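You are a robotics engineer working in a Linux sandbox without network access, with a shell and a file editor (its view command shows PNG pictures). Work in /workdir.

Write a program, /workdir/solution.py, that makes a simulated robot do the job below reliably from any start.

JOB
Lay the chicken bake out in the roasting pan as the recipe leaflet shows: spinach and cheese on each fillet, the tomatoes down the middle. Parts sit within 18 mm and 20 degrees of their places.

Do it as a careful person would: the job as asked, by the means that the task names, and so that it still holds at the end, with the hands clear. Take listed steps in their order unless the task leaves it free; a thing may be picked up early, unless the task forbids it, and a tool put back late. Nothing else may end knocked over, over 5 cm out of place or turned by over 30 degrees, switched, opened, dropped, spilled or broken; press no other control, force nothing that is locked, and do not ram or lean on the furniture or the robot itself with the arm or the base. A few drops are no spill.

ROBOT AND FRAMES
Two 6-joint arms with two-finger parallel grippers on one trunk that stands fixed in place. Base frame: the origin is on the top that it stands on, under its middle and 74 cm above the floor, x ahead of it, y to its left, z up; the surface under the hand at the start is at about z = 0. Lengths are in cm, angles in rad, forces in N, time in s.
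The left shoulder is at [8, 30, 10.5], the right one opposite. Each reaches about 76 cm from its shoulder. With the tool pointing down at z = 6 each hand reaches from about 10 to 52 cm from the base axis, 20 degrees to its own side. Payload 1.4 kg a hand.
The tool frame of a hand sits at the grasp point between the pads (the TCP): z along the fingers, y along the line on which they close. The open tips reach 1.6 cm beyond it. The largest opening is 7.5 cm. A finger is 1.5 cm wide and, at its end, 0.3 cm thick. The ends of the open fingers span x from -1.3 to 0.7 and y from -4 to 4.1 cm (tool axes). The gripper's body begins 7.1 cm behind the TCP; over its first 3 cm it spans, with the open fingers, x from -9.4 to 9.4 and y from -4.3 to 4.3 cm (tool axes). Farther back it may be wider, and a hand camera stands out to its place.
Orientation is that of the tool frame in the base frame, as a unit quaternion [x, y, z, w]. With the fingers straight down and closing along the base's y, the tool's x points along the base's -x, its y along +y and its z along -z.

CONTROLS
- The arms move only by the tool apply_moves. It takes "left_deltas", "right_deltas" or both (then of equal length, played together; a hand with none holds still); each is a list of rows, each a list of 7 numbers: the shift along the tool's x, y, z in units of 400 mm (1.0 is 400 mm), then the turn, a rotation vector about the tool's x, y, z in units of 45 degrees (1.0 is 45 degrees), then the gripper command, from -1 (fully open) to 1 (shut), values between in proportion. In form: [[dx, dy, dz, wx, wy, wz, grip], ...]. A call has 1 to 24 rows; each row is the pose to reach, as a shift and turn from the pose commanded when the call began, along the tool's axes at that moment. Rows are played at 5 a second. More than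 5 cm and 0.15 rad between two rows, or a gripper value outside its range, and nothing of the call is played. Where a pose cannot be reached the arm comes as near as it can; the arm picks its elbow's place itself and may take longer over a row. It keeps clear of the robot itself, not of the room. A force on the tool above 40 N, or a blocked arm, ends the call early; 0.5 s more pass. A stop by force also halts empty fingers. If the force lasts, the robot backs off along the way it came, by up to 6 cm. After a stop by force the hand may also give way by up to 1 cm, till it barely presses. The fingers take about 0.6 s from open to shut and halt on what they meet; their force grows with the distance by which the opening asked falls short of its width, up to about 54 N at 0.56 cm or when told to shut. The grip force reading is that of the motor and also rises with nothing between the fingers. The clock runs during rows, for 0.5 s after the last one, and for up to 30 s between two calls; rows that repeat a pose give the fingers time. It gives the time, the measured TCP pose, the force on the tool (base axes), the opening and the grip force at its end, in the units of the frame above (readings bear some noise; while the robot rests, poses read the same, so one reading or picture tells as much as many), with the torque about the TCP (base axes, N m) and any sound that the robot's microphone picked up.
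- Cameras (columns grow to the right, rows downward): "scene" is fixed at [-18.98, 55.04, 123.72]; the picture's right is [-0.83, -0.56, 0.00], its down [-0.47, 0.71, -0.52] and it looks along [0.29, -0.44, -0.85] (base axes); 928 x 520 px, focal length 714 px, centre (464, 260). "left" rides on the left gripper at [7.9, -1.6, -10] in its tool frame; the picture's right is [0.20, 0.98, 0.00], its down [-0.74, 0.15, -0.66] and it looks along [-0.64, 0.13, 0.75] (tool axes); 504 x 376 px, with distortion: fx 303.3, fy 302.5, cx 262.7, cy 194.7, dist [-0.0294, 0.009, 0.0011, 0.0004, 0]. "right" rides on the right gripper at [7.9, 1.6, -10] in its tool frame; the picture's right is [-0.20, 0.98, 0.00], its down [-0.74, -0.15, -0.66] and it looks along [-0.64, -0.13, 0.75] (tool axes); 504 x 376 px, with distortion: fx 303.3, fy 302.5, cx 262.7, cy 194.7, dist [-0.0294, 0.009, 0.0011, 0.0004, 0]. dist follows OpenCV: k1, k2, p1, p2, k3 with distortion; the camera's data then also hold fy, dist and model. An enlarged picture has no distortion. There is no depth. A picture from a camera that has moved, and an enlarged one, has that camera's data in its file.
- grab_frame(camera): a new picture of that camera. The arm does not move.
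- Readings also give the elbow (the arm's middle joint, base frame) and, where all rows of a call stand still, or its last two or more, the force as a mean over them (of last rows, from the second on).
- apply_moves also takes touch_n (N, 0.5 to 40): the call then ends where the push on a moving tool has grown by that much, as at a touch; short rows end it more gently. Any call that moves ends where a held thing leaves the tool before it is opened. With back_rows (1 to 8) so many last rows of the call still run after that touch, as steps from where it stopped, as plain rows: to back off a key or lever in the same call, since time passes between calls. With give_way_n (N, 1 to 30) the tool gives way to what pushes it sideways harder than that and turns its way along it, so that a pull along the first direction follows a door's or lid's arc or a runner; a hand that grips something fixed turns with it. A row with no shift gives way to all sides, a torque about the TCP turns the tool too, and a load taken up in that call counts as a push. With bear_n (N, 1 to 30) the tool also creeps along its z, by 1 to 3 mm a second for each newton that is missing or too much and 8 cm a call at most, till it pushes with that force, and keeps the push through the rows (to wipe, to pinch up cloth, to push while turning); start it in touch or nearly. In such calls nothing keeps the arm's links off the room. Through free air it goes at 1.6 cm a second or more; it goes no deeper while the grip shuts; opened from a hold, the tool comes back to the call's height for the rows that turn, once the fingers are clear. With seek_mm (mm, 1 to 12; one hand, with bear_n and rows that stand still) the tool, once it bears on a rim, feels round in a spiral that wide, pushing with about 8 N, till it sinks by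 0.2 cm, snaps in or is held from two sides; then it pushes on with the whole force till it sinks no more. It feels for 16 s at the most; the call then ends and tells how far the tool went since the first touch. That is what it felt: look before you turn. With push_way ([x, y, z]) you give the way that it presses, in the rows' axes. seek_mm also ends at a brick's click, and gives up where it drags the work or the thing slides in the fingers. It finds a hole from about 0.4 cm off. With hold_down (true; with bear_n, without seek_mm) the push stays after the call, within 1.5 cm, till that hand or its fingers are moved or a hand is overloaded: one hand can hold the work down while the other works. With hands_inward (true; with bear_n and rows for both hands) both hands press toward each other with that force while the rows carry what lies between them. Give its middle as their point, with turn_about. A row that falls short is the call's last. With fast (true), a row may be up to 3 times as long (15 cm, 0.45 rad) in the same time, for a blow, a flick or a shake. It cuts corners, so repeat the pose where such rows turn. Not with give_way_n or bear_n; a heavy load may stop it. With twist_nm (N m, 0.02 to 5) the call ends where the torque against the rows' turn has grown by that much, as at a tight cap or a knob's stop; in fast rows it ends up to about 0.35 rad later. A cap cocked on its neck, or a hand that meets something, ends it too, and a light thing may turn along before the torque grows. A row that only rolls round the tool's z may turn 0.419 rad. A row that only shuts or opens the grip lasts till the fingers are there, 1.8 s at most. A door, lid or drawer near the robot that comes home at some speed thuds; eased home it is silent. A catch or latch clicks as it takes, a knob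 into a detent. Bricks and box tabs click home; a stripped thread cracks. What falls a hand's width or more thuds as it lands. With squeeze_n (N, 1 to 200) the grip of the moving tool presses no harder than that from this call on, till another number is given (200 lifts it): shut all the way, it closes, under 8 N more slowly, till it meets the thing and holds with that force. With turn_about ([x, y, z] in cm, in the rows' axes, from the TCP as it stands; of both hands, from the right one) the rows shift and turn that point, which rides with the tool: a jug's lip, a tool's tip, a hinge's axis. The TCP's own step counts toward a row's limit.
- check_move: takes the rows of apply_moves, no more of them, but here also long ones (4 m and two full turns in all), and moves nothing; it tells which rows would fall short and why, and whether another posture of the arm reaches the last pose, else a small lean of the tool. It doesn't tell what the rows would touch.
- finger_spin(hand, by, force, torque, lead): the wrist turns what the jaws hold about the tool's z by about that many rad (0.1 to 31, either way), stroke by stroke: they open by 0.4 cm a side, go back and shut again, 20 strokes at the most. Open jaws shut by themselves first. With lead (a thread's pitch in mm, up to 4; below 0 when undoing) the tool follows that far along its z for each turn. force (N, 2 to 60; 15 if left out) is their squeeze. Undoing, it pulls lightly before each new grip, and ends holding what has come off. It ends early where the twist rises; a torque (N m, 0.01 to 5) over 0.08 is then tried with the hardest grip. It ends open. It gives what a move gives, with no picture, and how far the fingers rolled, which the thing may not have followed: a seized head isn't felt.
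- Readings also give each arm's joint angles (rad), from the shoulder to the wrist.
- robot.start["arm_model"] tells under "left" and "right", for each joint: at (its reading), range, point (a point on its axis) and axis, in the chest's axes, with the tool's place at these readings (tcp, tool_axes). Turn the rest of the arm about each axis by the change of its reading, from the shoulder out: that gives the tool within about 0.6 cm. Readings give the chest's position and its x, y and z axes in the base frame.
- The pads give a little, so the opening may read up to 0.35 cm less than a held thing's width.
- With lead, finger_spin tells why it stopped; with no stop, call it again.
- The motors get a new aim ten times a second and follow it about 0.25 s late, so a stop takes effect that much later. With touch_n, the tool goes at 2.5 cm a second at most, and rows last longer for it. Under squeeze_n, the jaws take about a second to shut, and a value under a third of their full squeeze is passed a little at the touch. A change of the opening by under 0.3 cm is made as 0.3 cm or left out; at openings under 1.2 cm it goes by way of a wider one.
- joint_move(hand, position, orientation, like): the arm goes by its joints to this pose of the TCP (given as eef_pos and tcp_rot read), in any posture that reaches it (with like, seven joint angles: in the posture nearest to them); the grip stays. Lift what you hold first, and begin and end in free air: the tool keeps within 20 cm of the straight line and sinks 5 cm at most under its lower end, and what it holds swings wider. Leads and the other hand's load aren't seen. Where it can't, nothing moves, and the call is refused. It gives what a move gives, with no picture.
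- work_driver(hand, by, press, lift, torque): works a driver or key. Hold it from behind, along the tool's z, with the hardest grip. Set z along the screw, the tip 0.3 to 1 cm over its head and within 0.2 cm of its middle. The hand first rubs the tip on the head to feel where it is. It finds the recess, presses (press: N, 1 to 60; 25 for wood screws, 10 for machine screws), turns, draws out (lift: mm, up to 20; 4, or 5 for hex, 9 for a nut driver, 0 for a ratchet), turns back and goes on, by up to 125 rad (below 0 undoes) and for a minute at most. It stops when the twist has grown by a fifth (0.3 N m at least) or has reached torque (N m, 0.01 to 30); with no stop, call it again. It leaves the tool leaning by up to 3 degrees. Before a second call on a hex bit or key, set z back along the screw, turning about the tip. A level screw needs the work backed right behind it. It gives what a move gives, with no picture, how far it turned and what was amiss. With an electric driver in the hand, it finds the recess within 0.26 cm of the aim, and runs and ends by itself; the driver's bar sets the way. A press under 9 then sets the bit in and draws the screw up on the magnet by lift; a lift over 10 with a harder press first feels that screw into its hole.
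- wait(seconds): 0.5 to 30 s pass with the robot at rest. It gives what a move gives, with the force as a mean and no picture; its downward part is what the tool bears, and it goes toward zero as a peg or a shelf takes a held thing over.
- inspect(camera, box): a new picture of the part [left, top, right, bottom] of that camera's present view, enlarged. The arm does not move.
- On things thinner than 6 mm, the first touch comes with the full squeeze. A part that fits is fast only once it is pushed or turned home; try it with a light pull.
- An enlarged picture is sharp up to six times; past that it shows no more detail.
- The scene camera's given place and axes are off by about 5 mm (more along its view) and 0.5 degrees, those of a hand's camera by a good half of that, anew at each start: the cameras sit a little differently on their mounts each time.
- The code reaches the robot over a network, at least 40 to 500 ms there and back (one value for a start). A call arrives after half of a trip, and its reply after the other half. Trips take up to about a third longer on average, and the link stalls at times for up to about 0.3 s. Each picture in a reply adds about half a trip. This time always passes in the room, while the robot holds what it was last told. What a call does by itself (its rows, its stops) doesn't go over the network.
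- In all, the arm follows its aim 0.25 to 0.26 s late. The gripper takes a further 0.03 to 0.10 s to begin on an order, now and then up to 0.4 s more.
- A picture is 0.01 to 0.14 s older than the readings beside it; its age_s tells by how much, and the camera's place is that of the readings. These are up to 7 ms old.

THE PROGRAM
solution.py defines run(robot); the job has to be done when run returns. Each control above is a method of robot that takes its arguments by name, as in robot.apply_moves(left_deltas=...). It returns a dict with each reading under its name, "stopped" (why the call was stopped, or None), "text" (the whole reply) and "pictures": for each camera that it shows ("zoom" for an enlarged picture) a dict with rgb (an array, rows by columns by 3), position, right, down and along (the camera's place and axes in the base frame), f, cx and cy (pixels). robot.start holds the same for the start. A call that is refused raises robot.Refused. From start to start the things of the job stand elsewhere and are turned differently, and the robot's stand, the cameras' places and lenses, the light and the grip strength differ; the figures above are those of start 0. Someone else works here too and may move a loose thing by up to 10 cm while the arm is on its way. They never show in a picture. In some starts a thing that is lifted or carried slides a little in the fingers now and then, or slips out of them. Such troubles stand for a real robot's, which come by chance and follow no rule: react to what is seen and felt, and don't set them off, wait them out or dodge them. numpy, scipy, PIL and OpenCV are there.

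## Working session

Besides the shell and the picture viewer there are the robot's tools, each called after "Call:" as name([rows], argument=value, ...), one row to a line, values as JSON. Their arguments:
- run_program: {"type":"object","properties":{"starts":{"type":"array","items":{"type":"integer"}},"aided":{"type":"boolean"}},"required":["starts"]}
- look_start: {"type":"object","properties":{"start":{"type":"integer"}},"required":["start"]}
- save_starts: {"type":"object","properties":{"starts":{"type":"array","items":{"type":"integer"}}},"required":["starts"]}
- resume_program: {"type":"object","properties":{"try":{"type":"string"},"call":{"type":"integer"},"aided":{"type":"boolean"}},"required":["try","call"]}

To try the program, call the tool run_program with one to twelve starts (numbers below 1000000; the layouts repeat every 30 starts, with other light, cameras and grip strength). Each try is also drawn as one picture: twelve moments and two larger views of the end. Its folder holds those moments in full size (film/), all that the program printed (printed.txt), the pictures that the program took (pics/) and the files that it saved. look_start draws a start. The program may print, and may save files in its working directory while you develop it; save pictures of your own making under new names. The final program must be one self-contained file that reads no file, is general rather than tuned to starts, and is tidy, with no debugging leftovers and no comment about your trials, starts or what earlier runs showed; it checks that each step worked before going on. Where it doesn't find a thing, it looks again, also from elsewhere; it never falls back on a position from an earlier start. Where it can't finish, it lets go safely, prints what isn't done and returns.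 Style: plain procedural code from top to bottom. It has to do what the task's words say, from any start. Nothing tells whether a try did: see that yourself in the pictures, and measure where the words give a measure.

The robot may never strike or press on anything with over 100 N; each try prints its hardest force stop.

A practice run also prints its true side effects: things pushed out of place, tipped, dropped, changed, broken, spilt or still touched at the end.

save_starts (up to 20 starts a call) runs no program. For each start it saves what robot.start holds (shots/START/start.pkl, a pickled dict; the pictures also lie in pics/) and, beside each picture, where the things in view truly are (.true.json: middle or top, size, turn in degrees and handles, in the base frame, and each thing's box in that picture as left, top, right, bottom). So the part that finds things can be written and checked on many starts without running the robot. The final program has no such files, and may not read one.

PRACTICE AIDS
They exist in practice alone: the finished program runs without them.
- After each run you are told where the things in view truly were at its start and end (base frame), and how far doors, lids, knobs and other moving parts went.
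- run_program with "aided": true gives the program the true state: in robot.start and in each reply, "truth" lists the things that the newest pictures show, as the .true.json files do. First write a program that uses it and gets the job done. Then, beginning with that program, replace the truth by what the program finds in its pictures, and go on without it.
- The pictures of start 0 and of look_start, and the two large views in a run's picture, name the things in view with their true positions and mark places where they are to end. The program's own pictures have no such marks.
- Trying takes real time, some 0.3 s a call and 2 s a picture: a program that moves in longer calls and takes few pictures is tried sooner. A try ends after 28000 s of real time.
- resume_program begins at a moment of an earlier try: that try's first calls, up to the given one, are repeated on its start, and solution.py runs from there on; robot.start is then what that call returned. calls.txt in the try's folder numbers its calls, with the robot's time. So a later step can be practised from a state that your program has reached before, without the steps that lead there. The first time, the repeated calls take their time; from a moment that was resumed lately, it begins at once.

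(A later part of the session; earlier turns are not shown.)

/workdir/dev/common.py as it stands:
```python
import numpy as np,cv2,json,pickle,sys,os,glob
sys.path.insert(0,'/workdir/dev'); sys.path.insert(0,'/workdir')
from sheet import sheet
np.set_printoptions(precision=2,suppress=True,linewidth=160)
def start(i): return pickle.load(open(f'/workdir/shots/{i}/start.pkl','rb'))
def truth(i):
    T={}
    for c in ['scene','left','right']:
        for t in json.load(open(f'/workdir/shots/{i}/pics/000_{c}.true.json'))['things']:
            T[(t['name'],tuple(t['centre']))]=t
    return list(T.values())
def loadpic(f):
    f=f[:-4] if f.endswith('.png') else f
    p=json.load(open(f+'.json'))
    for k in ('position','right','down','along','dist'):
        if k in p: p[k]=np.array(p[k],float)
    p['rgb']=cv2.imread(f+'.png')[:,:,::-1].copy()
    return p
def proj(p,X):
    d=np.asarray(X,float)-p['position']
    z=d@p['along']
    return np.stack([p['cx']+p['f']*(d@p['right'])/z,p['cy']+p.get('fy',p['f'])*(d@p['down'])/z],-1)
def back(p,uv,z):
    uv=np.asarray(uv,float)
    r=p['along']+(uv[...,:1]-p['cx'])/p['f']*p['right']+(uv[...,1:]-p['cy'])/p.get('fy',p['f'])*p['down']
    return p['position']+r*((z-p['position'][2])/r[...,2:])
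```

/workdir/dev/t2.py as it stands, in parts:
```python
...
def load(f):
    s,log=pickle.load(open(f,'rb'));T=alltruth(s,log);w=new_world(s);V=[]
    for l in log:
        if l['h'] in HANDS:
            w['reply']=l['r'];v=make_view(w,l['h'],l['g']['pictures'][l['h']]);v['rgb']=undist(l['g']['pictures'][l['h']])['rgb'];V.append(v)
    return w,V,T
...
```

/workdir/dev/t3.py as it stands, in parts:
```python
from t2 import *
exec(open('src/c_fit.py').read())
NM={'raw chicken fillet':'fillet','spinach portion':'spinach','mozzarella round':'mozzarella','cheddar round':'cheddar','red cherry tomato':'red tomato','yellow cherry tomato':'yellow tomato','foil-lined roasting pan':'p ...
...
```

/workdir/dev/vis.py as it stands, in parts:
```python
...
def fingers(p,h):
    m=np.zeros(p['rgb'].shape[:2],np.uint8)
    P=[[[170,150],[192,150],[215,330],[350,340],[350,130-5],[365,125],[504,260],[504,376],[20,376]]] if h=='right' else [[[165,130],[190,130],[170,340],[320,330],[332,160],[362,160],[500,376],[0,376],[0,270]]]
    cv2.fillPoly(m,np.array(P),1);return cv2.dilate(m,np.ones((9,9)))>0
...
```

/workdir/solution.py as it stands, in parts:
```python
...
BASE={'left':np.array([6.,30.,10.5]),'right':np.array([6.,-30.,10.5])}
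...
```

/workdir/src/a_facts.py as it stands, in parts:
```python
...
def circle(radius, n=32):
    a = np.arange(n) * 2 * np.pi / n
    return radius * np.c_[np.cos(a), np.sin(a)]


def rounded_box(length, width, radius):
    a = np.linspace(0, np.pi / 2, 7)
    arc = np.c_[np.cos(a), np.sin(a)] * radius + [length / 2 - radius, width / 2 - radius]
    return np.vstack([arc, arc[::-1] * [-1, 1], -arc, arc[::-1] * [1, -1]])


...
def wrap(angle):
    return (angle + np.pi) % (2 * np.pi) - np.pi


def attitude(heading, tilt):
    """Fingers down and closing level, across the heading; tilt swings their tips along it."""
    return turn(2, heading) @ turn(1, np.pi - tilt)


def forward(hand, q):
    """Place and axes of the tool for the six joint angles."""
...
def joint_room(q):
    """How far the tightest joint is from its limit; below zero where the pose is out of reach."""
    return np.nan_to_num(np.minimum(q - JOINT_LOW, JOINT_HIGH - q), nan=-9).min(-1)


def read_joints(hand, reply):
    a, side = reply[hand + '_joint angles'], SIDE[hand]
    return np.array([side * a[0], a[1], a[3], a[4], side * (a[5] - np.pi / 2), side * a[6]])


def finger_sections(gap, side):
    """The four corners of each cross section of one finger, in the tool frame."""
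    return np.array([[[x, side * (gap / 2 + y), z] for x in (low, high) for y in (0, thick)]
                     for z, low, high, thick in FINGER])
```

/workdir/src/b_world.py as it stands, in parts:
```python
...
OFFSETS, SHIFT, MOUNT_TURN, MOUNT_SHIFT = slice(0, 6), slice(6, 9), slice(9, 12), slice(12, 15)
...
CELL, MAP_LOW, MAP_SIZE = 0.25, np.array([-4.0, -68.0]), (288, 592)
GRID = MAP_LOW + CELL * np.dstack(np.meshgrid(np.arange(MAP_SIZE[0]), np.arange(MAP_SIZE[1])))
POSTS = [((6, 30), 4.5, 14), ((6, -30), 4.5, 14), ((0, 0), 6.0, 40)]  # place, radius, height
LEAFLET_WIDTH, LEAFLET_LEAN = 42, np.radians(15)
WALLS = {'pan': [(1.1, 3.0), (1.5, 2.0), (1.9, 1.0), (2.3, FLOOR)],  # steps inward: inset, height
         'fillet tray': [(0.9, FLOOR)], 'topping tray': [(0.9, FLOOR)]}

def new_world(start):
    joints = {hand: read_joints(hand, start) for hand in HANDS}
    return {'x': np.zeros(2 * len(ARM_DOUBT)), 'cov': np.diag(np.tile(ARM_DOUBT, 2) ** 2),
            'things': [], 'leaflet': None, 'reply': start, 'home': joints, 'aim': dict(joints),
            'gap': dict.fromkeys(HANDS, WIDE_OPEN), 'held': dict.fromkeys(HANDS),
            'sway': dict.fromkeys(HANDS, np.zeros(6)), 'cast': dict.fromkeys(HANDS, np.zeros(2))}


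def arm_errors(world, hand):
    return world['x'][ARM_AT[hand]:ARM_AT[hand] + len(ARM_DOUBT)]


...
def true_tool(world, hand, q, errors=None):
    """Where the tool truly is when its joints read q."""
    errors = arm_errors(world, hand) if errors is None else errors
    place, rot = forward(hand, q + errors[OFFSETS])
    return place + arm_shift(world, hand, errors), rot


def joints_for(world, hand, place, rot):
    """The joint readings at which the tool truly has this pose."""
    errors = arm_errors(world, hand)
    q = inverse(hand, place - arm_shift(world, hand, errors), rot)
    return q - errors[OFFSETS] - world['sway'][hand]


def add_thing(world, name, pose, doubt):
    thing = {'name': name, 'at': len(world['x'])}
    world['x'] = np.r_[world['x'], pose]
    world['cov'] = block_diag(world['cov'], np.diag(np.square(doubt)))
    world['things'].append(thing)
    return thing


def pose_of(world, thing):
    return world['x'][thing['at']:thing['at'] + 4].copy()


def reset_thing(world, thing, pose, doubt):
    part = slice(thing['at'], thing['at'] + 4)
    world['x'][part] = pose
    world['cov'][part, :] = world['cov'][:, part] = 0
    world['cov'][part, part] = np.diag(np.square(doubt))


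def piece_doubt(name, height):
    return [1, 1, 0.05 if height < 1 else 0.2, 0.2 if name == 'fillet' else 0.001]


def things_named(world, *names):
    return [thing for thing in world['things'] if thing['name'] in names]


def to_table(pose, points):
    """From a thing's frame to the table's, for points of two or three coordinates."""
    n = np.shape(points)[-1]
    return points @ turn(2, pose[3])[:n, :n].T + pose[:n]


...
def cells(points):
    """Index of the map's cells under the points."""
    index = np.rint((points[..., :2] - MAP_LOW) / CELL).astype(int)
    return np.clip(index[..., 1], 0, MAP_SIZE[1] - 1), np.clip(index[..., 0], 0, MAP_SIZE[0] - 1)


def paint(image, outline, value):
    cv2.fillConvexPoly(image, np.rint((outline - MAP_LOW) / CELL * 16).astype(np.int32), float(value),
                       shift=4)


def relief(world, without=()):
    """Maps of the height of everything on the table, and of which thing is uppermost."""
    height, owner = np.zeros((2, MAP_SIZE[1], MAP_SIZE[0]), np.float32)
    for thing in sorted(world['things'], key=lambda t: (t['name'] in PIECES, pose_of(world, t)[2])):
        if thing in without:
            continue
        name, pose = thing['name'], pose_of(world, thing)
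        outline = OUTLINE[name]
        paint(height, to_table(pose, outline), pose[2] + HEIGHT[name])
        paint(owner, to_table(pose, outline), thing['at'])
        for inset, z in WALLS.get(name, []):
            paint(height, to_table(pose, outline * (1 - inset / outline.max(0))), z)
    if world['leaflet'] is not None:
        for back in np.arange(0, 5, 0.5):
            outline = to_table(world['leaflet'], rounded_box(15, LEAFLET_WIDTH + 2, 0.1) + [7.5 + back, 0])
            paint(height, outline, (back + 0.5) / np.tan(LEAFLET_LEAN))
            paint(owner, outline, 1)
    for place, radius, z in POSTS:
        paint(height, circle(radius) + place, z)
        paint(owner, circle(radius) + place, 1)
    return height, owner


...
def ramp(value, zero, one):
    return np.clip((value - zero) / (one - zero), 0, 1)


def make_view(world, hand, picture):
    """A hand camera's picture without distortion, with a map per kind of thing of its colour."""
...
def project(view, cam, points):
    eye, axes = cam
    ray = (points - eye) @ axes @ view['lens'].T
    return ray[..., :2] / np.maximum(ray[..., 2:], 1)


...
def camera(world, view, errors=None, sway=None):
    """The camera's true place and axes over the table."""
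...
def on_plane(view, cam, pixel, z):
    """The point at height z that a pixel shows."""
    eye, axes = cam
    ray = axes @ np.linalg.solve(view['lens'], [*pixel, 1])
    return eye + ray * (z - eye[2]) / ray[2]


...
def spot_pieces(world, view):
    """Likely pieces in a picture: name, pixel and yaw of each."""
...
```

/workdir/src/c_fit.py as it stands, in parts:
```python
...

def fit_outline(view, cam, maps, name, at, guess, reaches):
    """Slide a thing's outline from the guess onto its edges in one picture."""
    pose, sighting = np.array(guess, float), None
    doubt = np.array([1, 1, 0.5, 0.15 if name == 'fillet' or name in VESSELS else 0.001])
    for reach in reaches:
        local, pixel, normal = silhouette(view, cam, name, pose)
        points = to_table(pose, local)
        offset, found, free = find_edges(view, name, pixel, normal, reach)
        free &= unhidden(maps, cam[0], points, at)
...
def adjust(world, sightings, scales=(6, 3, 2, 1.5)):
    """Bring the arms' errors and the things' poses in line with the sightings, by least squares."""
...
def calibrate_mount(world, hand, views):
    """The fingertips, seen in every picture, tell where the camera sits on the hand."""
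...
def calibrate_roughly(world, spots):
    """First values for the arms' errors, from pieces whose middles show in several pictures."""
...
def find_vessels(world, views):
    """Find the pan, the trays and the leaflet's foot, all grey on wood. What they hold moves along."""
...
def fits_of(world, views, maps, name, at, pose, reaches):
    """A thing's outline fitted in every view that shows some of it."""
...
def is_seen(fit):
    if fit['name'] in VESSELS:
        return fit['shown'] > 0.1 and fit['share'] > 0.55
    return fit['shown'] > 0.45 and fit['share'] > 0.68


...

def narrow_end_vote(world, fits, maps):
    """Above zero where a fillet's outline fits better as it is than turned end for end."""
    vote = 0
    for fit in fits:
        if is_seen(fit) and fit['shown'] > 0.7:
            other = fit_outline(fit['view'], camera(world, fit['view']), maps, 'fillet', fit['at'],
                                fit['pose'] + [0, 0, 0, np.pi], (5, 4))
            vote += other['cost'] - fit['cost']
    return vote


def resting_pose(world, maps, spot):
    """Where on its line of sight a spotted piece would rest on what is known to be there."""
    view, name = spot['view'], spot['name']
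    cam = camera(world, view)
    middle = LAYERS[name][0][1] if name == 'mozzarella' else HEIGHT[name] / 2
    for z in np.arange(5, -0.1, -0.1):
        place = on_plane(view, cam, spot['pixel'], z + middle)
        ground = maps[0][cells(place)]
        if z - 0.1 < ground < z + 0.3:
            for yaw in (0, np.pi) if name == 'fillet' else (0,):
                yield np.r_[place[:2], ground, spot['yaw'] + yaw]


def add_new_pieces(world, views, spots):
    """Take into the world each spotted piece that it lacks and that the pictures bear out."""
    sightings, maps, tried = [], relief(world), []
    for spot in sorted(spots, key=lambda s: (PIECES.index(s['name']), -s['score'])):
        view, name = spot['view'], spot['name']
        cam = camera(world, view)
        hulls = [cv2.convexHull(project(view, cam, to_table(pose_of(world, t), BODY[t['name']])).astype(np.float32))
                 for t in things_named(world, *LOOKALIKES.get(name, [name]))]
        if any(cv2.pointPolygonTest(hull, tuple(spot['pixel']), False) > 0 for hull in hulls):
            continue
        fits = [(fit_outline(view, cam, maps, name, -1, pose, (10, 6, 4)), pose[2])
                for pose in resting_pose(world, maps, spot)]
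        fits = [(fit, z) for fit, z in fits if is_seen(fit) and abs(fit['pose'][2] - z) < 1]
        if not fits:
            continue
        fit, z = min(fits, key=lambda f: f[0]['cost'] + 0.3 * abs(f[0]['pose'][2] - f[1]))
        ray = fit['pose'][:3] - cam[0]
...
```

```bash
cd /workdir; python - <<'E'
s=open('src/c_fit.py').read()
i=s.index('def narrow_end_vote');
s=s[:i]+'''def narrow_end_vote(world, fits, maps):
    """Above zero where a fillet's outline fits better as it is than turned end for end."""
    vote = 0
    for fit in fits:
        if fit['shown'] > 0.7:
            other = fit_outline(fit['view'], camera(world, fit['view']), maps, 'fillet', fit['at'],
                                fit['pose'] + [0, 0, 0, np.pi], (6, 4))
            vote += (other['cost'] - fit['cost']) * (is_seen(fit) or is_seen(other))
    return vote


def check_thing(world, views, maps, thing):
    """A known thing's outline fitted in the views; a fillet is turned end for end if they say so."""
    name, at = thing['name'], thing['at']
    reaches = (14, 8, 5) if name in VESSELS else (12, 6, 4)
    fits = fits_of(world, views, maps, name, at, pose_of(world, thing), reaches)
    if name == 'fillet':
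        thing['vote'] = min(thing.get('vote', 0) + narrow_end_vote(world, fits, maps), 2)
        if thing['vote'] < 0:
            thing['vote'] *= -1
            world['x'][at + 3] += np.pi
            fits = fits_of(world, views, maps, name, at, pose_of(world, thing), reaches)
    thing['seen'], thing['missed'] = sum(map(is_seen, fits)), sum(map(is_missed, fits))
    return [fit for fit in fits if is_seen(fit)]


def resting_poses(world, maps, spot):
    """Where on its line of sight a spotted piece could rest on what is known to be there."""
    view, name = spot['view'], spot['name']
    cam = camera(world, view)
    middle = LAYERS[name][0][1] if name == 'mozzarella' else HEIGHT[name] / 2
    for z in np.arange(6, -0.1, -0.2):
        place = on_plane(view, cam, spot['pixel'], z + middle)
        ground = maps[0][cells(place)]
        if z - 0.15 < ground < z + 0.15:
            for yaw in (0, np.pi) if name == 'fillet' else (0,):
                yield np.r_[place[:2], ground, spot['yaw'] + yaw]


def is_known(world, spot):
    """Whether a known piece of that colour shows where one was spotted."""
    view, name = spot['view'], spot['name']
    cam = camera(world, view)
    alike = ('cheddar', 'yellow tomato') if name in ('cheddar', 'yellow tomato') else (name,)
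    for piece in things_named(world, *alike):
        pixels = project(view, cam, to_table(pose_of(world, piece), BODY[piece['name']]))
        if cv2.pointPolygonTest(cv2.convexHull(pixels.astype(np.float32)), tuple(spot['pixel']), False) > 0:
            return True
    return False


def add_new_pieces(world, views, spots):
    """Take into the world each spotted piece that it lacks and that the pictures bear out."""
    sightings, maps = [], relief(world)
    for spot in sorted(spots, key=lambda s: (PIECES.index(s['name']), -s['score'])):
        view, name = spot['view'], spot['name']
        if is_known(world, spot):
            continue
        cam = camera(world, view)
        fits = [(fit_outline(view, cam, maps, name, -1, pose, (10, 6, 4)), pose[2])
                for pose in resting_poses(world, maps, spot)]
        fits = [(fit, z) for fit, z in fits
                if fit['shown'] > 0.65 and fit['share'] > 0.8 and abs(fit['pose'][2] - z) < 1]
        if not fits:
            continue
        fit, z = min(fits, key=lambda f: f[0]['cost'] + 0.3 * abs(f[0]['pose'][2] - f[1]))
        ray = fit['pose'][:3] - cam[0]
        pose = np.r_[fit['pose'][:3] + ray * (z - fit['pose'][2]) / ray[2], fit['pose'][3]]
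        piece = add_thing(world, name, pose, piece_doubt(name, z))
        seen = check_thing(world, views, maps, piece)
        if piece['seen'] < max(min(len(views), 2), 2 * piece['missed']):
            world['things'].remove(piece)
            continue
        sightings += seen
        maps = relief(world)
    return sightings


def observe(world, views, spots):
    """Bring the world up to date with some pictures. Things that are plainly gone are forgotten."""
    maps, sightings = relief(world), []
    for thing in list(world['things']):
        seen = check_thing(world, views, maps, thing)
        if thing['missed'] > thing['seen'] and thing['name'] in PIECES:
            world['things'].remove(thing)
        else:
            sightings += seen
    sightings += add_new_pieces(world, views, spots)
    if sightings:
        adjust(world, sightings)
    world['sway'][views[-1]['hand']] = views[-1]['sway']


'''
s=s.replace("""def fit_outline(view, cam, maps, name, at, guess, reaches):""","""def fit_outline(view, cam, maps, name, at, guess, reaches):""")
open('src/c_fit.py','w').write(s)
s=open('src/b_world.py').read()
s=s.replace("""    for place, radius, z in POSTS:
        paint(height, circle(radius) + place, z)
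        paint(owner, circle(radius) + place, 1)
""","""    for outline, z in FIXTURES:
        paint(height, outline, z)
        paint(owner, outline, 1)
""")
s=s.replace("""POSTS = [((6, 30), 4.5, 14), ((6, -30), 4.5, 14), ((0, 0), 6.0, 40)]  # place, radius, height
""","""FIXTURES = ([(rounded_box(7.6, 20.4, 0.3) + (5.6, y), 1.0) for y in (-30, 30)]  # outline, height
            + [(circle(4.2) + (6, y), 14.0) for y in (-30, 30)] + [(circle(6) + (-1, 0), 40.0)])
""")
open('src/b_world.py','w').write(s)
E
cat > src/d_plan.py <<'E'
# ---------------------------------------------------------------- planning grasps and ways

# A grip is a tilt of the fingers and a height of their tips over the piece's underside. A piece
# stays level only if it is set down with the grip with which it was taken.
TILTS = np.radians(np.arange(-30, 31, 5))
GRIPS = [(tilt, rise) for rise in (0.3, 0.9) for tilt in TILTS]
HEADINGS = np.radians(np.arange(-180, 180, 12))
WIDTH = {name: 2 * OUTLINE[name][:, 1].max() for name in PIECES}
TAKE_GAP, LEAVE_GAP = 1.3, 0.9  # opening beyond the piece's width
JOINT_MARGIN, LEVEL = 0.04, 0.2


def gripper_points(gap):
    """Points on the hull of the gripper, its camera and the wrist, in the tool frame."""
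    points = []
    for side in (-1, 1):
        sections = finger_sections(gap, side)
        for lower, upper in zip(sections, sections[1:]):
            corners = np.linspace(lower, upper, 4, endpoint=False)
            points += [corners.reshape(-1, 3), (corners[:, :2] + corners[:, 2:]).reshape(-1, 3) / 2]
        points.append(sections[-1])
        points.append([[x, side * 4.4, -7] for x in (-9.4, -6, -2, 1.5)])
        points.append([[x, side * 3.0, z] for x, z in ((7, -8.7), (10.2, -10), (9.5, -12.5))])
    points.append([[-9.4, 0, -7], [7, 0, -8.7], [10.2, 0, -10]])
    points += [np.c_[circle(3.8, 6) - (4.4, 0), np.full(6, z)] for z in (-13, -20, -27)]
    return np.vstack(points)


def free_room(world, without=()):
    """For each level over the table, a map of the distance to anything that reaches that level."""
    height = relief(world, without)[0]
    room = []
    for z in np.arange(0, 22, LEVEL):
        if z < 9 or len(room) % 5 == 0:
            level = cv2.distanceTransform((height <= z).astype(np.uint8), cv2.DIST_L2, 3)
            level = np.minimum((level - 0.5) * CELL, 5)
        room.append(level)
    return np.array(room)


def clearance(room, points, drop):
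    """Least sideways distance of each set of points to anything, were they lower by the drop."""
    level = np.clip(np.rint((points[..., 2] - drop) / LEVEL).astype(int), 0, len(room) - 1)
    return room[(level, *cells(points))].min(-1)


def grasp_pose(name, pose, grip, heading):
    """The tool's pose that holds a piece at this pose between the ends of the pads."""
    tilt, rise = grip
    rot = attitude(heading, tilt)
    rise = rise + 0.2 * name.endswith('tomato')
    pinch = pose[:3] + [0, 0, rise + 0.7 * abs(np.sin(tilt)) + 0.6 * np.cos(tilt)]
    return pinch - rot[..., 2] * (TIP - 0.6), rot


def reach_room(world, hand, q):
    """Room to the joints' limits, both as they read and as they truly stand."""
    return np.minimum(joint_room(q), joint_room(q + arm_errors(world, hand)[OFFSETS]) + 0.02)


def hold_options(world, room, name, pose, spare):
    """Cost and heading of each way (hand, grip, a fillet's end) to hold a piece at a pose."""
    headings = pose[3] + np.array([0, np.pi]) if name == 'fillet' else HEADINGS
    poses = [grasp_pose(name, pose, grip, headings) for grip in GRIPS]
    place, rot = np.array([p for p, _ in poses]), np.array([r for _, r in poses])
    hull = gripper_points(WIDTH[name] + spare)
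    drop = ramp(hull[:, 2], TIP, -2) * 0.6 + 0.1
    effort = np.array([[(tilt / 0.35) ** 2 + 1.5 * (rise > 0.5)] for tilt, rise in GRIPS])
    costs = []
    for hand in HANDS:
        q = joints_for(world, hand, place, rot)
        slack = reach_room(world, hand, q)
        ok = slack > JOINT_MARGIN
        clear = np.zeros(ok.shape)
        clear[ok] = clearance(room, hull @ rot[ok].transpose(0, 2, 1) + place[ok][:, None], drop)
        cost = (effort / 2 + 0.4 * ramp(slack, 0.15, 0) + 0.1 * abs(q[..., 5]) + 0.5 * q[..., 4] ** 2
                + 3 * ramp(clear, 1.0, 0.1) ** 2)
        costs.append(np.where(ok & (clear > 0.1), cost, np.inf))
    costs = np.array(costs)
    if name == 'fillet':
        return costs, np.broadcast_to(headings, costs.shape)
    return costs.min(2, keepdims=True), headings[costs.argmin(2)][..., None]


def grasp_of(name, pose, options, way):
    return grasp_pose(name, pose, GRIPS[way[1]], options[1][way])


def resting_places(world, piece, without):
    """Free poses at which a piece may be put by for a while: on its tray, or else in the pan."""
    name = piece['name']
    height = relief(world, without)[0]
    free = cv2.distanceTransform((height < FLOOR + 0.2).astype(np.uint8), cv2.DIST_L2, 3) * CELL
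    places = []
    for vessel in things_named(world, 'fillet tray' if name == 'fillet' else 'topping tray', 'pan'):
        base, half = pose_of(world, vessel), OUTLINE[vessel['name']].max(0) - 3
        extra = 3.0 if vessel['name'] == 'pan' and name != 'fillet' else 0.0
        step = 3.0 if name == 'fillet' else 2.0
        for x in np.arange(-half[0], half[0], step):
            for y in np.arange(-half[1], half[1], step):
                for yaw in np.arange(8) * np.pi / 4 if name == 'fillet' else (0,):
                    pose = np.r_[to_table(base, np.array([x, y])), FLOOR, base[3] + yaw]
                    if free[cells(to_table(pose, np.vstack([OUTLINE[name], OUTLINE[name] / 2])))].min() > 0.9:
                        places.append((pose, extra))
    return places


def plan_move(world, pieces, goal):
    """The first leg of the cheapest way to bring one of the pieces to the goal, or None.

    Where no one grip serves both ends, the piece is put by and taken again.
    """
    name, plans, takes = pieces[0]['name'], [], []
    for piece in pieces:
        room = free_room(world, [piece])
        take = hold_options(world, room, name, pose_of(world, piece), TAKE_GAP)
        leave = hold_options(world, room, name, goal, LEAVE_GAP)
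        takes.append(take[0])
        plans.append(((take[0] + leave[0]).min(), piece, goal, take[0] + leave[0]))
    if min(plan[0] for plan in plans) > REGRASP_COST + 2:
        room = free_room(world)
        places = resting_places(world, pieces[0], [])
        if places:
            rest = np.array([hold_options(world, room, name, pose, TAKE_GAP)[0] for pose, _ in places])
            toll = REGRASP_COST + np.array([extra for _, extra in places])
            flat = rest.reshape(len(rest), -1)
            onward = toll + (flat + leave[0].ravel()).min(1)
            onward = np.minimum(onward, toll + (flat + (flat + onward[:, None]).min(0)).min(1))
            for piece, take in zip(pieces, takes):
                k = ((flat + take.ravel()).min(1) + onward).argmin()
                plans.append(((take + rest[k]).min() + onward[k], piece, places[k][0], take + rest[k]))
    cost, piece, pose, ways = min(plans, key=lambda plan: plan[0])
    return make_leg(piece, pose, ways, pose is goal) if np.isfinite(cost) else None


REGRASP_COST = 3.0


def make_leg(piece, pose, ways, final):
    way = np.unravel_index(ways.argmin(), ways.shape)
    return {'piece': piece, 'to': pose, 'way': way, 'hand': HANDS[way[0]], 'final': final}


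def plan_putting_by(world, piece):
    """A leg that takes a piece out of the way, or None."""
    room, best = free_room(world, [piece]), (np.inf,)
    take = hold_options(world, room, piece['name'], pose_of(world, piece), TAKE_GAP)[0]
    for pose, extra in resting_places(world, piece, []):
        ways = take + hold_options(world, room, piece['name'], pose, TAKE_GAP)[0] + 3 * extra
        if ways.min() < best[0]:
            best = ways.min(), pose, ways
    return make_leg(piece, *best[1:], False) if np.isfinite(best[0]) else None


def posture(world, hand, place, rot, pivot=None):
    """Joint readings for a tool pose, leaning the fingers outward about the pivot if need be."""
    pivot = place if pivot is None else pivot
    out = pivot[:2] - BASE[hand][:2]
    axis = np.r_[out[1], -out[0], 0] / np.linalg.norm(out)
    best = None
    for angle in np.radians(np.arange(0, 40, 1.0)):
        lean = Rotation.from_rotvec(axis * angle).as_matrix()
        q = joints_for(world, hand, pivot + lean @ (place - pivot), lean @ rot)
        q[5] = np.clip(q[5], JOINT_LOW[5] + 0.1, JOINT_HIGH[5] - 0.1) if angle else q[5]
        slack = reach_room(world, hand, q)
        if slack > JOINT_MARGIN / 2:
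            return q
        if best is None or slack > best[0]:
            best = slack, q
    return np.clip(best[1], JOINT_LOW + JOINT_MARGIN, JOINT_HIGH - JOINT_MARGIN)


def subdivide(hand, postures, step):
    """Postures along straight lines in joint space, each a short row from the one before."""
    path = []
    for start, end in zip(postures, postures[1:]):
        count = 1
        while True:
            part = np.linspace(start, end, count + 1)
            tools = [forward(hand, q) for q in part]
            if all(np.linalg.norm(a[0] - b[0]) < step and np.trace(a[1].T @ b[1]) > 1 + 2 * np.cos(0.12)
                   for a, b in zip(tools, tools[1:])):
                break
            count += 1 + count // 8
        path += list(part[1:])
    return path


def drawn_in(q):
    """A high posture near the arm's base, from which it can swing round freely."""
    return np.array([q[0], 0.0, 1.6, 1.4, 0.0, q[5]])


def route(world, hand, goal):
    """Postures that lead clear of everything from the arm's present one to the goal."""
    start, room = world['aim'][hand], free_room(world)
    hull = gripper_points(world['gap'][hand])
    if world['held'][hand]:
        hull = np.vstack([hull, world['held'][hand]['points']])

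    def clear(q):
        place, rot = true_tool(world, hand, q)
        return clearance(room, hull @ rot.T + place, 0.8)

    def raised(q):
        place, rot = true_tool(world, hand, q)
        return posture(world, hand, place + [0, 0, 6], rot)

    needed = min(1.5, clear(start) - 0.2, clear(goal) - 0.2)
    middle = (start + goal) / 2
    for via in ([], [0.65 * middle + 0.35 * drawn_in(middle)], [drawn_in(middle)],
                [drawn_in(start), drawn_in(goal)]):
        if min(map(clear, subdivide(hand, [start, *via, goal], 1.5))) >= needed:
            return [*via, goal]
    return [raised(start), drawn_in(start), drawn_in(goal), raised(goal), goal]


E
cat > src/e_job.py <<'E'
# ---------------------------------------------------------------- moving and looking

SQUEEZE = 4.0  # N; soft food keeps a dent from about 7

# Sweeps of the right arm, mirrored for the left: first joint in degrees, then the other five.
SWEEPS = [((-10, 15, 40, 65), (0.25, 1.5, 1.36, 0.0, 0.0)),
          ((70, 46, 22, -2, -26, -50), (-0.35, 1.55, 1.4, 0.25, -1.8)),
          ((-60, -35, -10, 15, 40, 65), (-0.35, 1.75, 1.4, -0.2, 1.35))]
PARKED = {hand: np.array([-SIDE[hand] * 1.0, -0.1, 1.7, 1.3, 0.0, 0.0]) for hand in HANDS}


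def play(robot, world, hand, postures, step=3.5):
    """Move the arm through the postures. False if the move was stopped on the way."""
    path = subdivide(hand, [world['aim'][hand], *postures], step)
    path += path[-1:] * 2
    grip = 1 - 2 * world['gap'][hand] / WIDE_OPEN if not world['held'][hand] else 1.0
    while path:
        part, path = path[:24], path[24:]
        origin, axes = forward(hand, world['aim'][hand])
        rows = []
        for q in part:
            place, rot = forward(hand, q)
            rows.append([*(axes.T @ (place - origin) / 40).tolist(),
                         *(Rotation.from_matrix(axes.T @ rot).as_rotvec() / (np.pi / 4)).tolist(), float(grip)])
        world['reply'] = robot.apply_moves(**{hand + '_deltas': rows}, squeeze_n=SQUEEZE)
        if world['reply']['stopped']:
            world['aim'][hand] = read_joints(hand, world['reply'])
            return False
        world['aim'][hand] = part[-1]
    return True


def set_gap(robot, world, hand, gap):
    world['gap'][hand] = gap
    return play(robot, world, hand, [world['aim'][hand]] * 2)


def travel(robot, world, hand, goal):
    """Bring the arm through free air to a posture, with the other arm out of its way."""
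    other = HANDS[1 - HANDS.index(hand)]
    if abs(world['aim'][other] - PARKED[other]).max() > 0.1:
        play(robot, world, other, route(world, other, PARKED[other]))
    return play(robot, world, hand, route(world, hand, goal))


def take_view(robot, world, hand):
    return make_view(world, hand, robot.grab_frame(camera=hand)['pictures'][hand])


def survey(robot, world):
    """Sweep both cameras over the table, each time from other angles, and find everything on it."""
    first, views = world['surveys'] == 0, []
    offset = (0, -10, 6, -5)[world['surveys'] % 4]
    world['surveys'] += 1
    for hand in HANDS:
        world['gap'][hand] = WIDE_OPEN
        if first:
            play(robot, world, hand, [drawn_in(world['aim'][hand])])
        else:
            travel(robot, world, hand, drawn_in(world['aim'][hand]))
        for angles, rest in SWEEPS:
            for angle in angles:
                q = np.r_[np.radians(angle + offset), rest] * [SIDE[hand], 1, 1, 1, SIDE[hand], SIDE[hand]]
                play(robot, world, hand, [q], 4.5)
                views.append(take_view(robot, world, hand))
        play(robot, world, hand, [PARKED[hand]], 4.5)
        if first:
            calibrate_mount(world, hand, [view for view in views if view['hand'] == hand])
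    spots = [spot for view in views for spot in spot_pieces(world, view)]
    if first:
        calibrate_roughly(world, spots)
    find_vessels(world, views)
    observe(world, views, spots)
    world['sway'] = dict.fromkeys(HANDS, np.zeros(6))
    world['stale'] = not things_named(world, 'pan')


def look(robot, world, hand):
    """Take a picture where the hand is. The world is stale if it shows a vessel gone."""
    view = take_view(robot, world, hand)
    spots = spot_pieces(world, view)
    if len(things_named(world, 'mozzarella')) >= NEEDED['mozzarella']:
        spots = [spot for spot in spots if spot['name'] != 'mozzarella']
    observe(world, [view], spots)
    world['stale'] |= any(vessel['missed'] for vessel in things_named(world, *VESSELS))
    return view


NEEDED = {name: sum(name == n for step in RECIPE for n, _ in step) for name in PIECES}


def carry_level(world):
    """The height at which the fingertips pass over everything in the pan and on the trays."""
    return max(pose_of(world, t)[2] + HEIGHT[t['name']] for t in world['things']) + 2.2


def look_at(robot, world, hand, grasp, farther=0.0):
    """Look at a grasp from back along its fingers."""
    place, rot = grasp
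    tips = place + TIP * rot[:, 2]
    back = max(6.0, (carry_level(world) - tips[2]) / -rot[2, 2]) + farther
    for extra in np.arange(0, 10, 0.5):
        q = posture(world, hand, place - (back + extra) * rot[:, 2], rot, tips)
        at, axes = true_tool(world, hand, q)
        if (at + TIP * axes[:, 2])[2] > carry_level(world) - 0.2:
            break
    travel(robot, world, hand, q)
    return look(robot, world, hand)


def plumb_line(world, hand, grasp, lowest):
    """Postures from the carrying level straight down to a little over a grasp."""
    place, rot = grasp
    top = max(carry_level(world) + TIP - place[2], 2.5)
    return [posture(world, hand, place + [0, 0, z], rot) for z in np.linspace(top, lowest, 5)]


def descend(robot, world, hand, grasp):
    """Lower the tool onto a grasp pose, making up for what the soft joints fall short by."""
    line = plumb_line(world, hand, grasp, 1.0)
    if not (travel(robot, world, hand, line[0]) and play(robot, world, hand, line[1:], 1.2)):
        return False
    wanted, goal = line[-1], posture(world, hand, *grasp)
    for _ in range(3):
        lag = wanted - read_joints(hand, world['reply'])
        aim = np.clip(world['aim'][hand] + lag + goal - wanted, JOINT_LOW, JOINT_HIGH)
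        if not play(robot, world, hand, [aim], 0.4):
            return False
        wanted = goal
        miss = forward(hand, read_joints(hand, world['reply']))[0] - forward(hand, goal)[0]
        if np.linalg.norm(miss[:2]) < 0.2 and abs(miss[2]) < 0.12:
            break
    return np.linalg.norm(miss) < 0.6


def tool_now(world, hand):
    return true_tool(world, hand, read_joints(hand, world['reply']) + world['sway'][hand])


def rise(robot, world, hand):
    """Lift the tool straight up to the carrying level."""
    place, rot = true_tool(world, hand, world['aim'][hand] + world['sway'][hand])
    return play(robot, world, hand, plumb_line(world, hand, (place, rot), 0.7)[::-1], 1.5)


# ---------------------------------------------------------------- picking and placing

def is_holding(world, hand):
    held = world['held'][hand]
    return abs(world['reply'][hand + '_finger_gap'] - WIDTH[held['name']] + 0.15) < 0.7


def let_go(robot, world, hand):
    gap = max(world['reply'][hand + '_finger_gap'], WIDTH[world['held'][hand]['name']] - 0.2) + LEAVE_GAP
    world['held'][hand] = None
    set_gap(robot, world, hand, min(gap, WIDE_OPEN))


def planned_grasp(world, leg, pose, spare):
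    """The leg's grip on its piece at a pose, with the best heading there; None if there is no room."""
    name = leg['piece']['name']
    options = hold_options(world, free_room(world, [leg['piece']]), name, pose, spare)
    return grasp_of(name, pose, options, leg['way']) if np.isfinite(options[0][leg['way']]) else None


def pick(robot, world, leg):
    """Look at the leg's piece, take it and lift it. True if the hand then holds it."""
    hand, piece = leg['hand'], leg['piece']
    name, before = piece['name'], pose_of(world, piece)
    world['gap'][hand] = WIDE_OPEN
    grasp = planned_grasp(world, leg, before, TAKE_GAP)
    for farther in (0, 4):
        look_at(robot, world, hand, grasp, farther)
        if world['stale'] or piece not in world['things']:
            return False
        if piece['seen']:
            break
    pose = pose_of(world, piece)
    grasp = planned_grasp(world, leg, pose, TAKE_GAP)
    if grasp is None or abs(wrap(pose[3] - before[3])) > 1:
        return False
    world['gap'][hand] = WIDTH[name] + TAKE_GAP
    if not descend(robot, world, hand, grasp):
        rise(robot, world, hand)
        return False
    place, rot = tool_now(world, hand)
    world['held'][hand] = {'name': name, 'points': (to_table(pose, BODY[name]) - place) @ rot}
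    play(robot, world, hand, [world['aim'][hand]] * 6)
    if not is_holding(world, hand):
        let_go(robot, world, hand)
        rise(robot, world, hand)
        return False
    world['things'].remove(piece)
    rise(robot, world, hand)
    return is_holding(world, hand)


def place_piece(robot, world, leg, goal):
    """Carry the held piece to where goal() says, set it down and look at it there."""
    hand, piece = leg['hand'], leg['piece']
    grasp = planned_grasp(world, leg, goal(), LEAVE_GAP)
    look_at(robot, world, hand, grasp)
    if not is_holding(world, hand):
        return False
    pose = goal()
    grasp = planned_grasp(world, leg, pose, LEAVE_GAP) or grasp
    descend(robot, world, hand, (grasp[0] + [0, 0, 0.1], grasp[1]))
    let_go(robot, world, hand)
    world['things'].append(piece)
    reset_thing(world, piece, pose, piece_doubt(piece['name'], pose[2]))
    rise(robot, world, hand)
    world['gap'][hand] = WIDE_OPEN
    look_at(robot, world, hand, grasp)
    return True


# ---------------------------------------------------------------- the job

UNDER = {'spinach': 'fillet', 'mozzarella': 'spinach', 'cheddar': 'spinach'}


def nominal_pose(world, spot):
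    pan = pose_of(world, things_named(world, 'pan')[0])
    yaw = -(-pan[3] % np.pi)
    return np.r_[to_table([*pan[:3], yaw], np.array(spot, float)), FLOOR, yaw]


def piece_at(world, name, spot):
    """The piece of this kind that sits well at this place of the recipe, or None."""
    goal = goal_pose(world, name, spot)
    for piece in things_named(world, name):
        pose = pose_of(world, piece)
        if (goal is not None and np.linalg.norm(pose[:2] - nominal_pose(world, spot)[:2]) < 1.2
                and abs(pose[2] - goal[2]) < 0.9
                and (name != 'fillet' or abs(wrap(pose[3] - goal[3])) < np.radians(13))):
            return piece
    return None


def goal_pose(world, name, spot):
    """Where to set a piece down for a place of the recipe; None while what it lies on is missing."""
    pose = nominal_pose(world, spot)
    if name in UNDER:
        base = piece_at(world, UNDER[name], spot)
        if base is None:
            return None
        under = pose_of(world, base)
        pose[:3] = *(0.7 * under[:2] + 0.3 * pose[:2]), under[2] + HEIGHT[base['name']]
    return pose * [1, 1, 1, name == 'fillet']


def open_places(world):
    """The places still empty in the first step of the recipe that has any."""
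    for step in RECIPE:
        places = [(name, spot) for name, spot in step if piece_at(world, name, spot) is None]
        if places:
            return places
    return []


def loose_pieces(world, name):
    placed = [piece_at(world, n, spot) for step in RECIPE for n, spot in step]
    return [piece for piece in things_named(world, name) if piece not in placed]


def run(robot):
    world = new_world(robot.start)
    world.update(surveys=0, stale=True)
    for _ in range(40):
        if world['stale']:
            survey(robot, world)
        places = open_places(world)
        if not places:
            break
        name, spot = places[0]
        pieces = loose_pieces(world, name)
        if not pieces:
            world['stale'] = True
            if world['surveys'] > 2:
                break
            continue
        leg = plan_move(world, pieces, goal_pose(world, name, spot))
        if leg is None:
            print('no way', name, spot)
            break
        hand = leg['hand']
        goal = (lambda: goal_pose(world, name, spot)) if leg['final'] else (lambda: leg['to'])
        if not (pick(robot, world, leg) and place_piece(robot, world, leg, goal)):
            world['held'][hand] = None
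    for hand in HANDS:
        travel(robot, world, hand, PARKED[hand])
    print('not done:', open_places(world))
E
cat > dev/debug.py <<'E'


# ======== development tracing (not part of the final program)
import pickle as _pk, time as _tm
np.set_printoptions(precision=2, suppress=True, linewidth=200)
_LOG = []; _TRUTH = {}
class _Spy:
    def __init__(s, r): s.r = r; s.start = r.start; s.Refused = r.Refused; s.n = 0
    def __getattr__(s, k):
        def call(**kw):
            s.n += 1
            out = getattr(s.r, k)(**kw)
            keep = dict(out)
            if 'pictures' in out: keep['pictures'] = {c: dict(p, rgb=cv2.imencode('.png', p['rgb'])[1]) for c, p in out['pictures'].items()}
            _LOG.append((k, kw, keep))
            if out.get('stopped') or 'reach' in out.get('text', ''): print('  !! call', s.n, k, out.get('stopped'), [l for l in out['text'].split('\n') if 'reach' in l])
            return out
        return call
def _wrap(name, before=None, after=None):
    f = globals()[name]
    def g(*a, **k):
        if before: before(*a, **k)
        r = f(*a, **k)
        if after: after(r, *a, **k)
        return r
    globals()[name] = g
def _things(w): return '; '.join('%s %.1f %.1f %.1f%s (%d/%d)' % (t['name'][:5], *pose_of(w, t)[:3], ' %.0f' % np.degrees(wrap(pose_of(w, t)[3])) if t['name'] in VESSELS + ['fillet'] else '', t.get('seen', 0), t.get('missed', 0)) for t in w['things'])
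_wrap('survey', after=lambda r, rb, w: print('SURVEY call', rb.n, _things(w), 'leaflet', w['leaflet'], *[np.degrees(arm_errors(w, h)[:6]).round(1) for h in HANDS]))
_wrap('pick', before=lambda rb, w, leg: print('LEG call', rb.n, 't', w['reply']['time_s'], leg['piece']['name'], pose_of(w, leg['piece']), '->', leg['to'], leg['hand'], 'tilt %.0f rise %.1f' % (np.degrees(GRIPS[leg['way'][1]][0]), GRIPS[leg['way'][1]][1]), 'final' if leg['final'] else 'RELAY'),
      after=lambda r, rb, w, leg: print('  pick', r, 'gap', w['reply'][leg['hand'] + '_finger_gap'], 'grip', w['reply'][leg['hand'] + '_grasp_force']))
_wrap('place_piece', after=lambda r, rb, w, leg, *a: print('  place', r, pose_of(w, leg['piece']), leg['piece'].get('seen'), leg['piece'] in w['things']))
_wrap('descend', before=lambda rb, w, *a: w.update(n0=rb.n), after=lambda r, rb, w, h, g: print('  descend', r, 'calls', rb.n - w['n0'], 'miss', tool_now(w, h)[0] - g[0], 'force', w['reply'][h + '_wrist_force']))
def _diff(r, rb, w, h):
    gone = [t for t in w['pre'] if t not in w['things']]; new = [t for t in w['things'] if t not in w['pre']]
    if gone or new or w['stale']: print('  LOOK call', rb.n, 'gone', [(t['name'], pose_of(w, t)) for t in gone], 'new', [(t['name'], pose_of(w, t)) for t in new], 'stale', w['stale'], [t['name'] for t in things_named(w, *VESSELS) if t['missed']])
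_wrap('look', before=lambda rb, w, h: w.update(pre=list(w['things'])), after=_diff)
_run = run
def run(robot):
    spy = _Spy(robot); t = _tm.process_time()
    try: _run(spy)
    finally:
        print('calls', spy.n, 'cpu', round(_tm.process_time() - t))
        _pk.dump((robot.start, _LOG), open('log.pkl', 'wb'))
E
cat > dev/build.sh <<'E'
#!/bin/sh
cd /workdir
if [ "$1" = final ]; then cat src/[a-e]_*.py > solution.py; else cat src/[a-e]_*.py dev/debug.py > solution.py; fi
python -c "import solution"
E
chmod +x dev/build.sh; dev/build.sh
cat > dev/t11.py <<'E'
from common import *
import time
from solution import *
from stats import alltruth
NM={'raw chicken fillet':'fillet','spinach portion':'spinach','mozzarella round':'mozzarella','cheddar round':'cheddar','red cherry tomato':'red tomato','yellow cherry tomato':'yellow tomato','foil-lined roasting pan':'pan','steel tray':'topping tray','white tray':'fillet tray'}
for f in sys.argv[1:]:
    s,log=pickle.load(open(f,'rb'));w=new_world(s);V=[]
    for l in log:
        if l['h'] in HANDS: w['reply']=l['r'];V.append(make_view(w,l['h'],l['g']['pictures'][l['h']]))
    for h in HANDS: calibrate_mount(w,h,[v for v in V if v['hand']==h])
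    S=[s for v in V for s in spot_pieces(w,v)];calibrate_roughly(w,S);find_vessels(w,V);observe(w,V,S);print(f,len(w['things']))
    for it in range(40):
        P=open_places(w)
        if not P: break
        name,spot=P[0];t=time.time();leg=plan_move(w,loose_pieces(w,name),goal_pose(w,name,spot))
        if leg is None: print('NO WAY',name,spot);break
        print('  ',name[:6],pose_of(w,leg['piece'])[:2].round(),'->',leg['to'][:2].round(),leg['hand'][0],np.degrees(GRIPS[leg['way'][1]][0]).round(),GRIPS[leg['way'][1]][1],'' if leg['final'] else 'RELAY','%.1fs'%(time.time()-t))
        reset_thing(w,leg['piece'],leg['to'],[.1]*4)
E
python dev/t11.py runs/007_start{9,16}/log.pkl
```

```text
runs/007_start9/log.pkl 19
   fillet [44. 48.] -> [41. 31.] l 0.0 0.3  0.3s
   fillet [44. 57.] -> [30. 18.] l 0.0 0.3  0.2s
   fillet [32. 58.] -> [41. 18.] l 0.0 0.3  0.1s
   fillet [31. 48.] -> [30. 31.] l 0.0 0.3  0.1s
   red to [ 10. -17.] -> [35. 34.] l 5.0 0.3  0.2s
   yellow [ 41. -15.] -> [35. 28.] l 25.0 0.3  0.1s
   yellow [ 46. -18.] -> [35. 21.] r 30.0 0.3  0.1s
   red to [ 34. -15.] -> [35. 14.] l -5.0 0.3  0.1s
   spinac [34. -0.] -> [41. 31.] l 0.0 0.3  0.3s
   spinac [41. -0.] -> [30. 18.] l 5.0 0.3  0.2s
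   spinac [25. -1.] -> [41. 18.] l 0.0 0.3  0.1s
   spinac [47. -0.] -> [30. 31.] l -10.0 0.3  0.1s
   mozzar [40. -8.] -> [41. 31.] l -5.0 0.3  0.1s
   mozzar [ 47. -10.] -> [30. 18.] r 20.0 0.3  0.1s
   chedda [11. -5.] -> [41. 18.] l 0.0 0.3  0.2s
   chedda [34. -8.] -> [30. 31.] l 5.0 0.3  0.1s
runs/007_start16/log.pkl 19
   fillet [27. 36.] -> [43.  9.] l 0.0 0.3  0.4s
   fillet [26. 27.] -> [32. -4.] l 0.0 0.3  0.2s
   fillet [40. 39.] -> [43. -4.] l 5.0 0.3  0.1s
   fillet [42. 31.] -> [26. 33.] l 0.0 0.3 RELAY 0.3s
   fillet [26. 33.] -> [32.  9.] l 0.0 0.3  0.1s
   red to [ 34. -34.] -> [37. 13.] r 20.0 0.3  0.1s
   yellow [ 39. -34.] -> [37.  6.] r -5.0 0.3  0.1s
   yellow [ 47. -35.] -> [37. -0.] r 5.0 0.3  0.1s
   red to [ 25. -34.] -> [37. -7.] r 0.0 0.3  0.1s
   spinac [ 27. -21.] -> [43.  9.] l -10.0 0.3  0.3s
   spinac [ 34. -21.] -> [32. -4.] r 0.0 0.3  0.2s
   spinac [ 41. -21.] -> [43. -4.] r -5.0 0.3  0.1s
   spinac [ 47. -20.] -> [32.  9.] r 10.0 0.3  0.1s
   mozzar [ 47. -28.] -> [43.  9.] r 25.0 0.3  0.2s
   mozzar [ 41. -28.] -> [32. -4.] r 0.0 0.3  0.1s
   chedda [ 34. -28.] -> [43. -4.] r -5.0 0.3  0.1s
   chedda [ 17. -26.] -> [32.  9.] r -5.0 0.3  0.1s
```

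```bash
cd /workdir; sed -i 's/(6, y), 14.0)/(6, y), 40.0)/' src/b_world.py; dev/build.sh
```

```text
(no output)
```

Call:
run_program(starts=[16], aided=true)

```text
start 16: the program ran to its end; ended at 916 s after 490 calls; force stops 0; side effects: none; picture: runs/008_start16/film.png
truly, at the start (base frame, cm): foil-lined roasting pan middle [37.3, 3.0, 2.0], turned -90.0 degrees; raw chicken fillet middle [40.0, 39.4, 1.5], turned 8.0 degrees; spinach portion middle [47.3, -20.3, 1.2], turned -90.0 degrees; mozzarella round middle [47.3, -27.7, 1.2], turned -90.0 degrees; red cherry tomato middle [33.8, -33.8, 1.7], turned -6.0 degrees; raw chicken fillet middle [41.9, 30.6, 1.5], turned -164.0 degrees; spinach portion middle [40.6, -20.3, 1.2], turned -40.0 degrees; cheddar round middle [33.9, -27.7, 1.2], turned -90.0 degrees; yellow cherry tomato middle [47.3, -34.7, 1.7], turned -90.0 degrees; spinach portion middle [33.9, -20.3, 1.2], turned 10.0 degrees; cheddar round middle [17.1, -25.9, 0.8], turned 132.0 degrees; yellow cherry tomato middle [38.6, -33.4, 1.7], turned -164.0 degrees; raw chicken fillet middle [26.4, 27.1, 1.5], turned -2.0 degrees; spinach portion middle [27.2, -20.3, 1.2], turned 60.0 degrees; mozzarella round middle [40.6, -27.7, 1.2], turned -90.0 degrees; red cherry tomato middle [25.1, -33.4, 1.7], turned -125.0 degrees
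truly, at the end (base frame, cm): foil-lined roasting pan middle [37.3, 3.0, 2.0], turned -90.0 degrees; raw chicken fillet middle [43.5, -3.6, 1.5], turned -86.0 degrees; spinach portion middle [31.8, 9.3, 3.4], turned -78.0 degrees; mozzarella round middle [43.1, 9.8, 5.0], turned -42.0 degrees; red cherry tomato middle [37.5, 12.0, 1.7], turned 43.0 degrees; raw chicken fillet middle [31.8, 9.6, 1.5], turned -90.0 degrees; spinach portion middle [42.8, -4.0, 3.4], turned -39.0 degrees; cheddar round middle [33.9, -27.7, 1.2], turned -90.0 degrees; yellow cherry tomato middle [37.2, -0.3, 1.7], turned -54.0 degrees; raw chicken fillet middle [43.0, 9.6, 1.5], turned -89.0 degrees; spinach portion middle [32.7, -3.5, 3.4], turned 22.0 degrees; cheddar round middle [17.1, -25.9, 0.8], turned 132.0 degrees; yellow cherry tomato middle [37.4, 6.3, 1.7], turned 3.0 degrees; raw chicken fillet middle [32.2, -3.5, 1.5], turned -87.0 degrees; spinach portion middle [43.3, 9.9, 3.4], turned -84.0 degrees; mozzarella round middle [40.6, -27.7, 1.2], turned -90.0 degrees
0.03 0.07] force [-1.1, -0.8, 0.4]
  pick True gap 3.89 grip 6.1
  descend True calls 4 miss [-0.18  0.04  0.02] force [1.7, 0.8, 6.4]
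  place True [42.64 -4.06  2.45 -0.  ] 1 True
LEG call 357 t 666.5 spinach [ 47.09 -20.43   0.36   0.  ] -> [31.66  9.52  2.74 -0.  ] right tilt 10 rise 0.3 final
  descend True calls 3 miss [0.1  0.08 0.08] force [-0.4, -0.4, 1.6]
  pick True gap 3.96 grip 6.6
  descend True calls 4 miss [ 0.02 -0.06  0.04] force [-6.5, -7.1, 1.2]
  LOOK call 374 gone [('red tomato', array([37.32, 11.99,  0.37, -0.  ])), ('yellow tomato', array([37.19,  6.29,  0.39, -0.  ])), ('yellow tomato', array([37.46, -0.33,  0.39, -0.  ]))] new [('red tomato', array([38.18, 13.25,  0.41,  0.  ])), ('yellow tomato', array([38.11,  0.45,  0.41,  0.  ])), ('yellow tomato', array([37.88,  7.23,  0.41,  0.  ]))] stale False []
  place True [31.65  9.53  2.75  0.  ] 0 True
LEG call 374 t 698.5 yellow tomato [38.11  0.45  0.41  0.  ] -> [37.19 -0.34  0.4  -0.  ] left tilt 5 rise 0.3 final
  LOOK call 379 gone [('yellow tomato', array([37.29,  6.54,  0.4 ,  0.  ]))] new [('yellow tomato', array([37.19,  6.37,  0.4 ,  0.  ]))] stale False []
  descend True calls 5 miss [ 0.05 -0.06 -0.21] force [1.0, -0.9, 0.6]
  pick True gap 2.64 grip 8.2
  descend True calls 3 miss [-0.16 -0.03 -0.03] force [4.3, -3.2, -0.5]
  place True [37.02 -0.34  0.4  -0.  ] 1 True
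LEG call 395 t 742.4 mozzarella [ 47.13 -27.77   0.36   0.  ] -> [43.02  9.78  4.08 -0.  ] right tilt 30 rise 0.3 final
  descend True calls 4 miss [ 0.07  0.   -0.05] force [-3.8, -0.1, -0.2]
  pick True gap 3.56 grip 2.8
  descend True calls 5 miss [ 0.12  0.17 -0.01] force [1.6, 1.6, 0.6]
  LOOK call 416 gone [('spinach', array([43.13,  9.9 ,  2.46, -0.  ]))] new [] stale False []
  place True [43.01  9.79  4.06 -0.  ] 0 True
SURVEY call 488 pan 37.2 3.0 0.0 -90 (17/0); fille 34.1 33.6 -0.1 -78 (13/0); toppi 37.1 -27.6 -0.1 -90 (14/0); mozza 40.4 -27.8 0.4 (8/0); chedd 33.8 -27.8 0.4 (6/0); chedd 16.9 -26.0 0.1 (7/0); fille 32.2 -3.5 0.6 -87 (11/0); fille 43.1 -3.2 0.4 -87 (7/0); fille 31.7 9.7 0.6 -90 (13/0); fille 42.9 9.7 0.5 -88 (7/0); red t 37.4 -7.0 0.4 (10/0); spina 32.6 -3.5 2.6 (12/0); spina 42.8 -4.0 2.4 (5/0); spina 31.7 9.4 2.7 (12/0); red t 37.4 12.1 0.4 (10/0); yello 37.2 6.4 0.4 (13/0); yello 37.0 -0.3 0.4 (14/0); mozza 43.0 9.9 4.0 (7/0) leaflet [53.    4.75  0.    0.  ] [-1.   0.3 -0.4  2.7 -2.5  0.9] [ 0.1  0.8 -0.6 -6.6 -0.3  1.6]
not done: [('spinach', (-6.5, 5.5))]
calls 490 cpu 78
```

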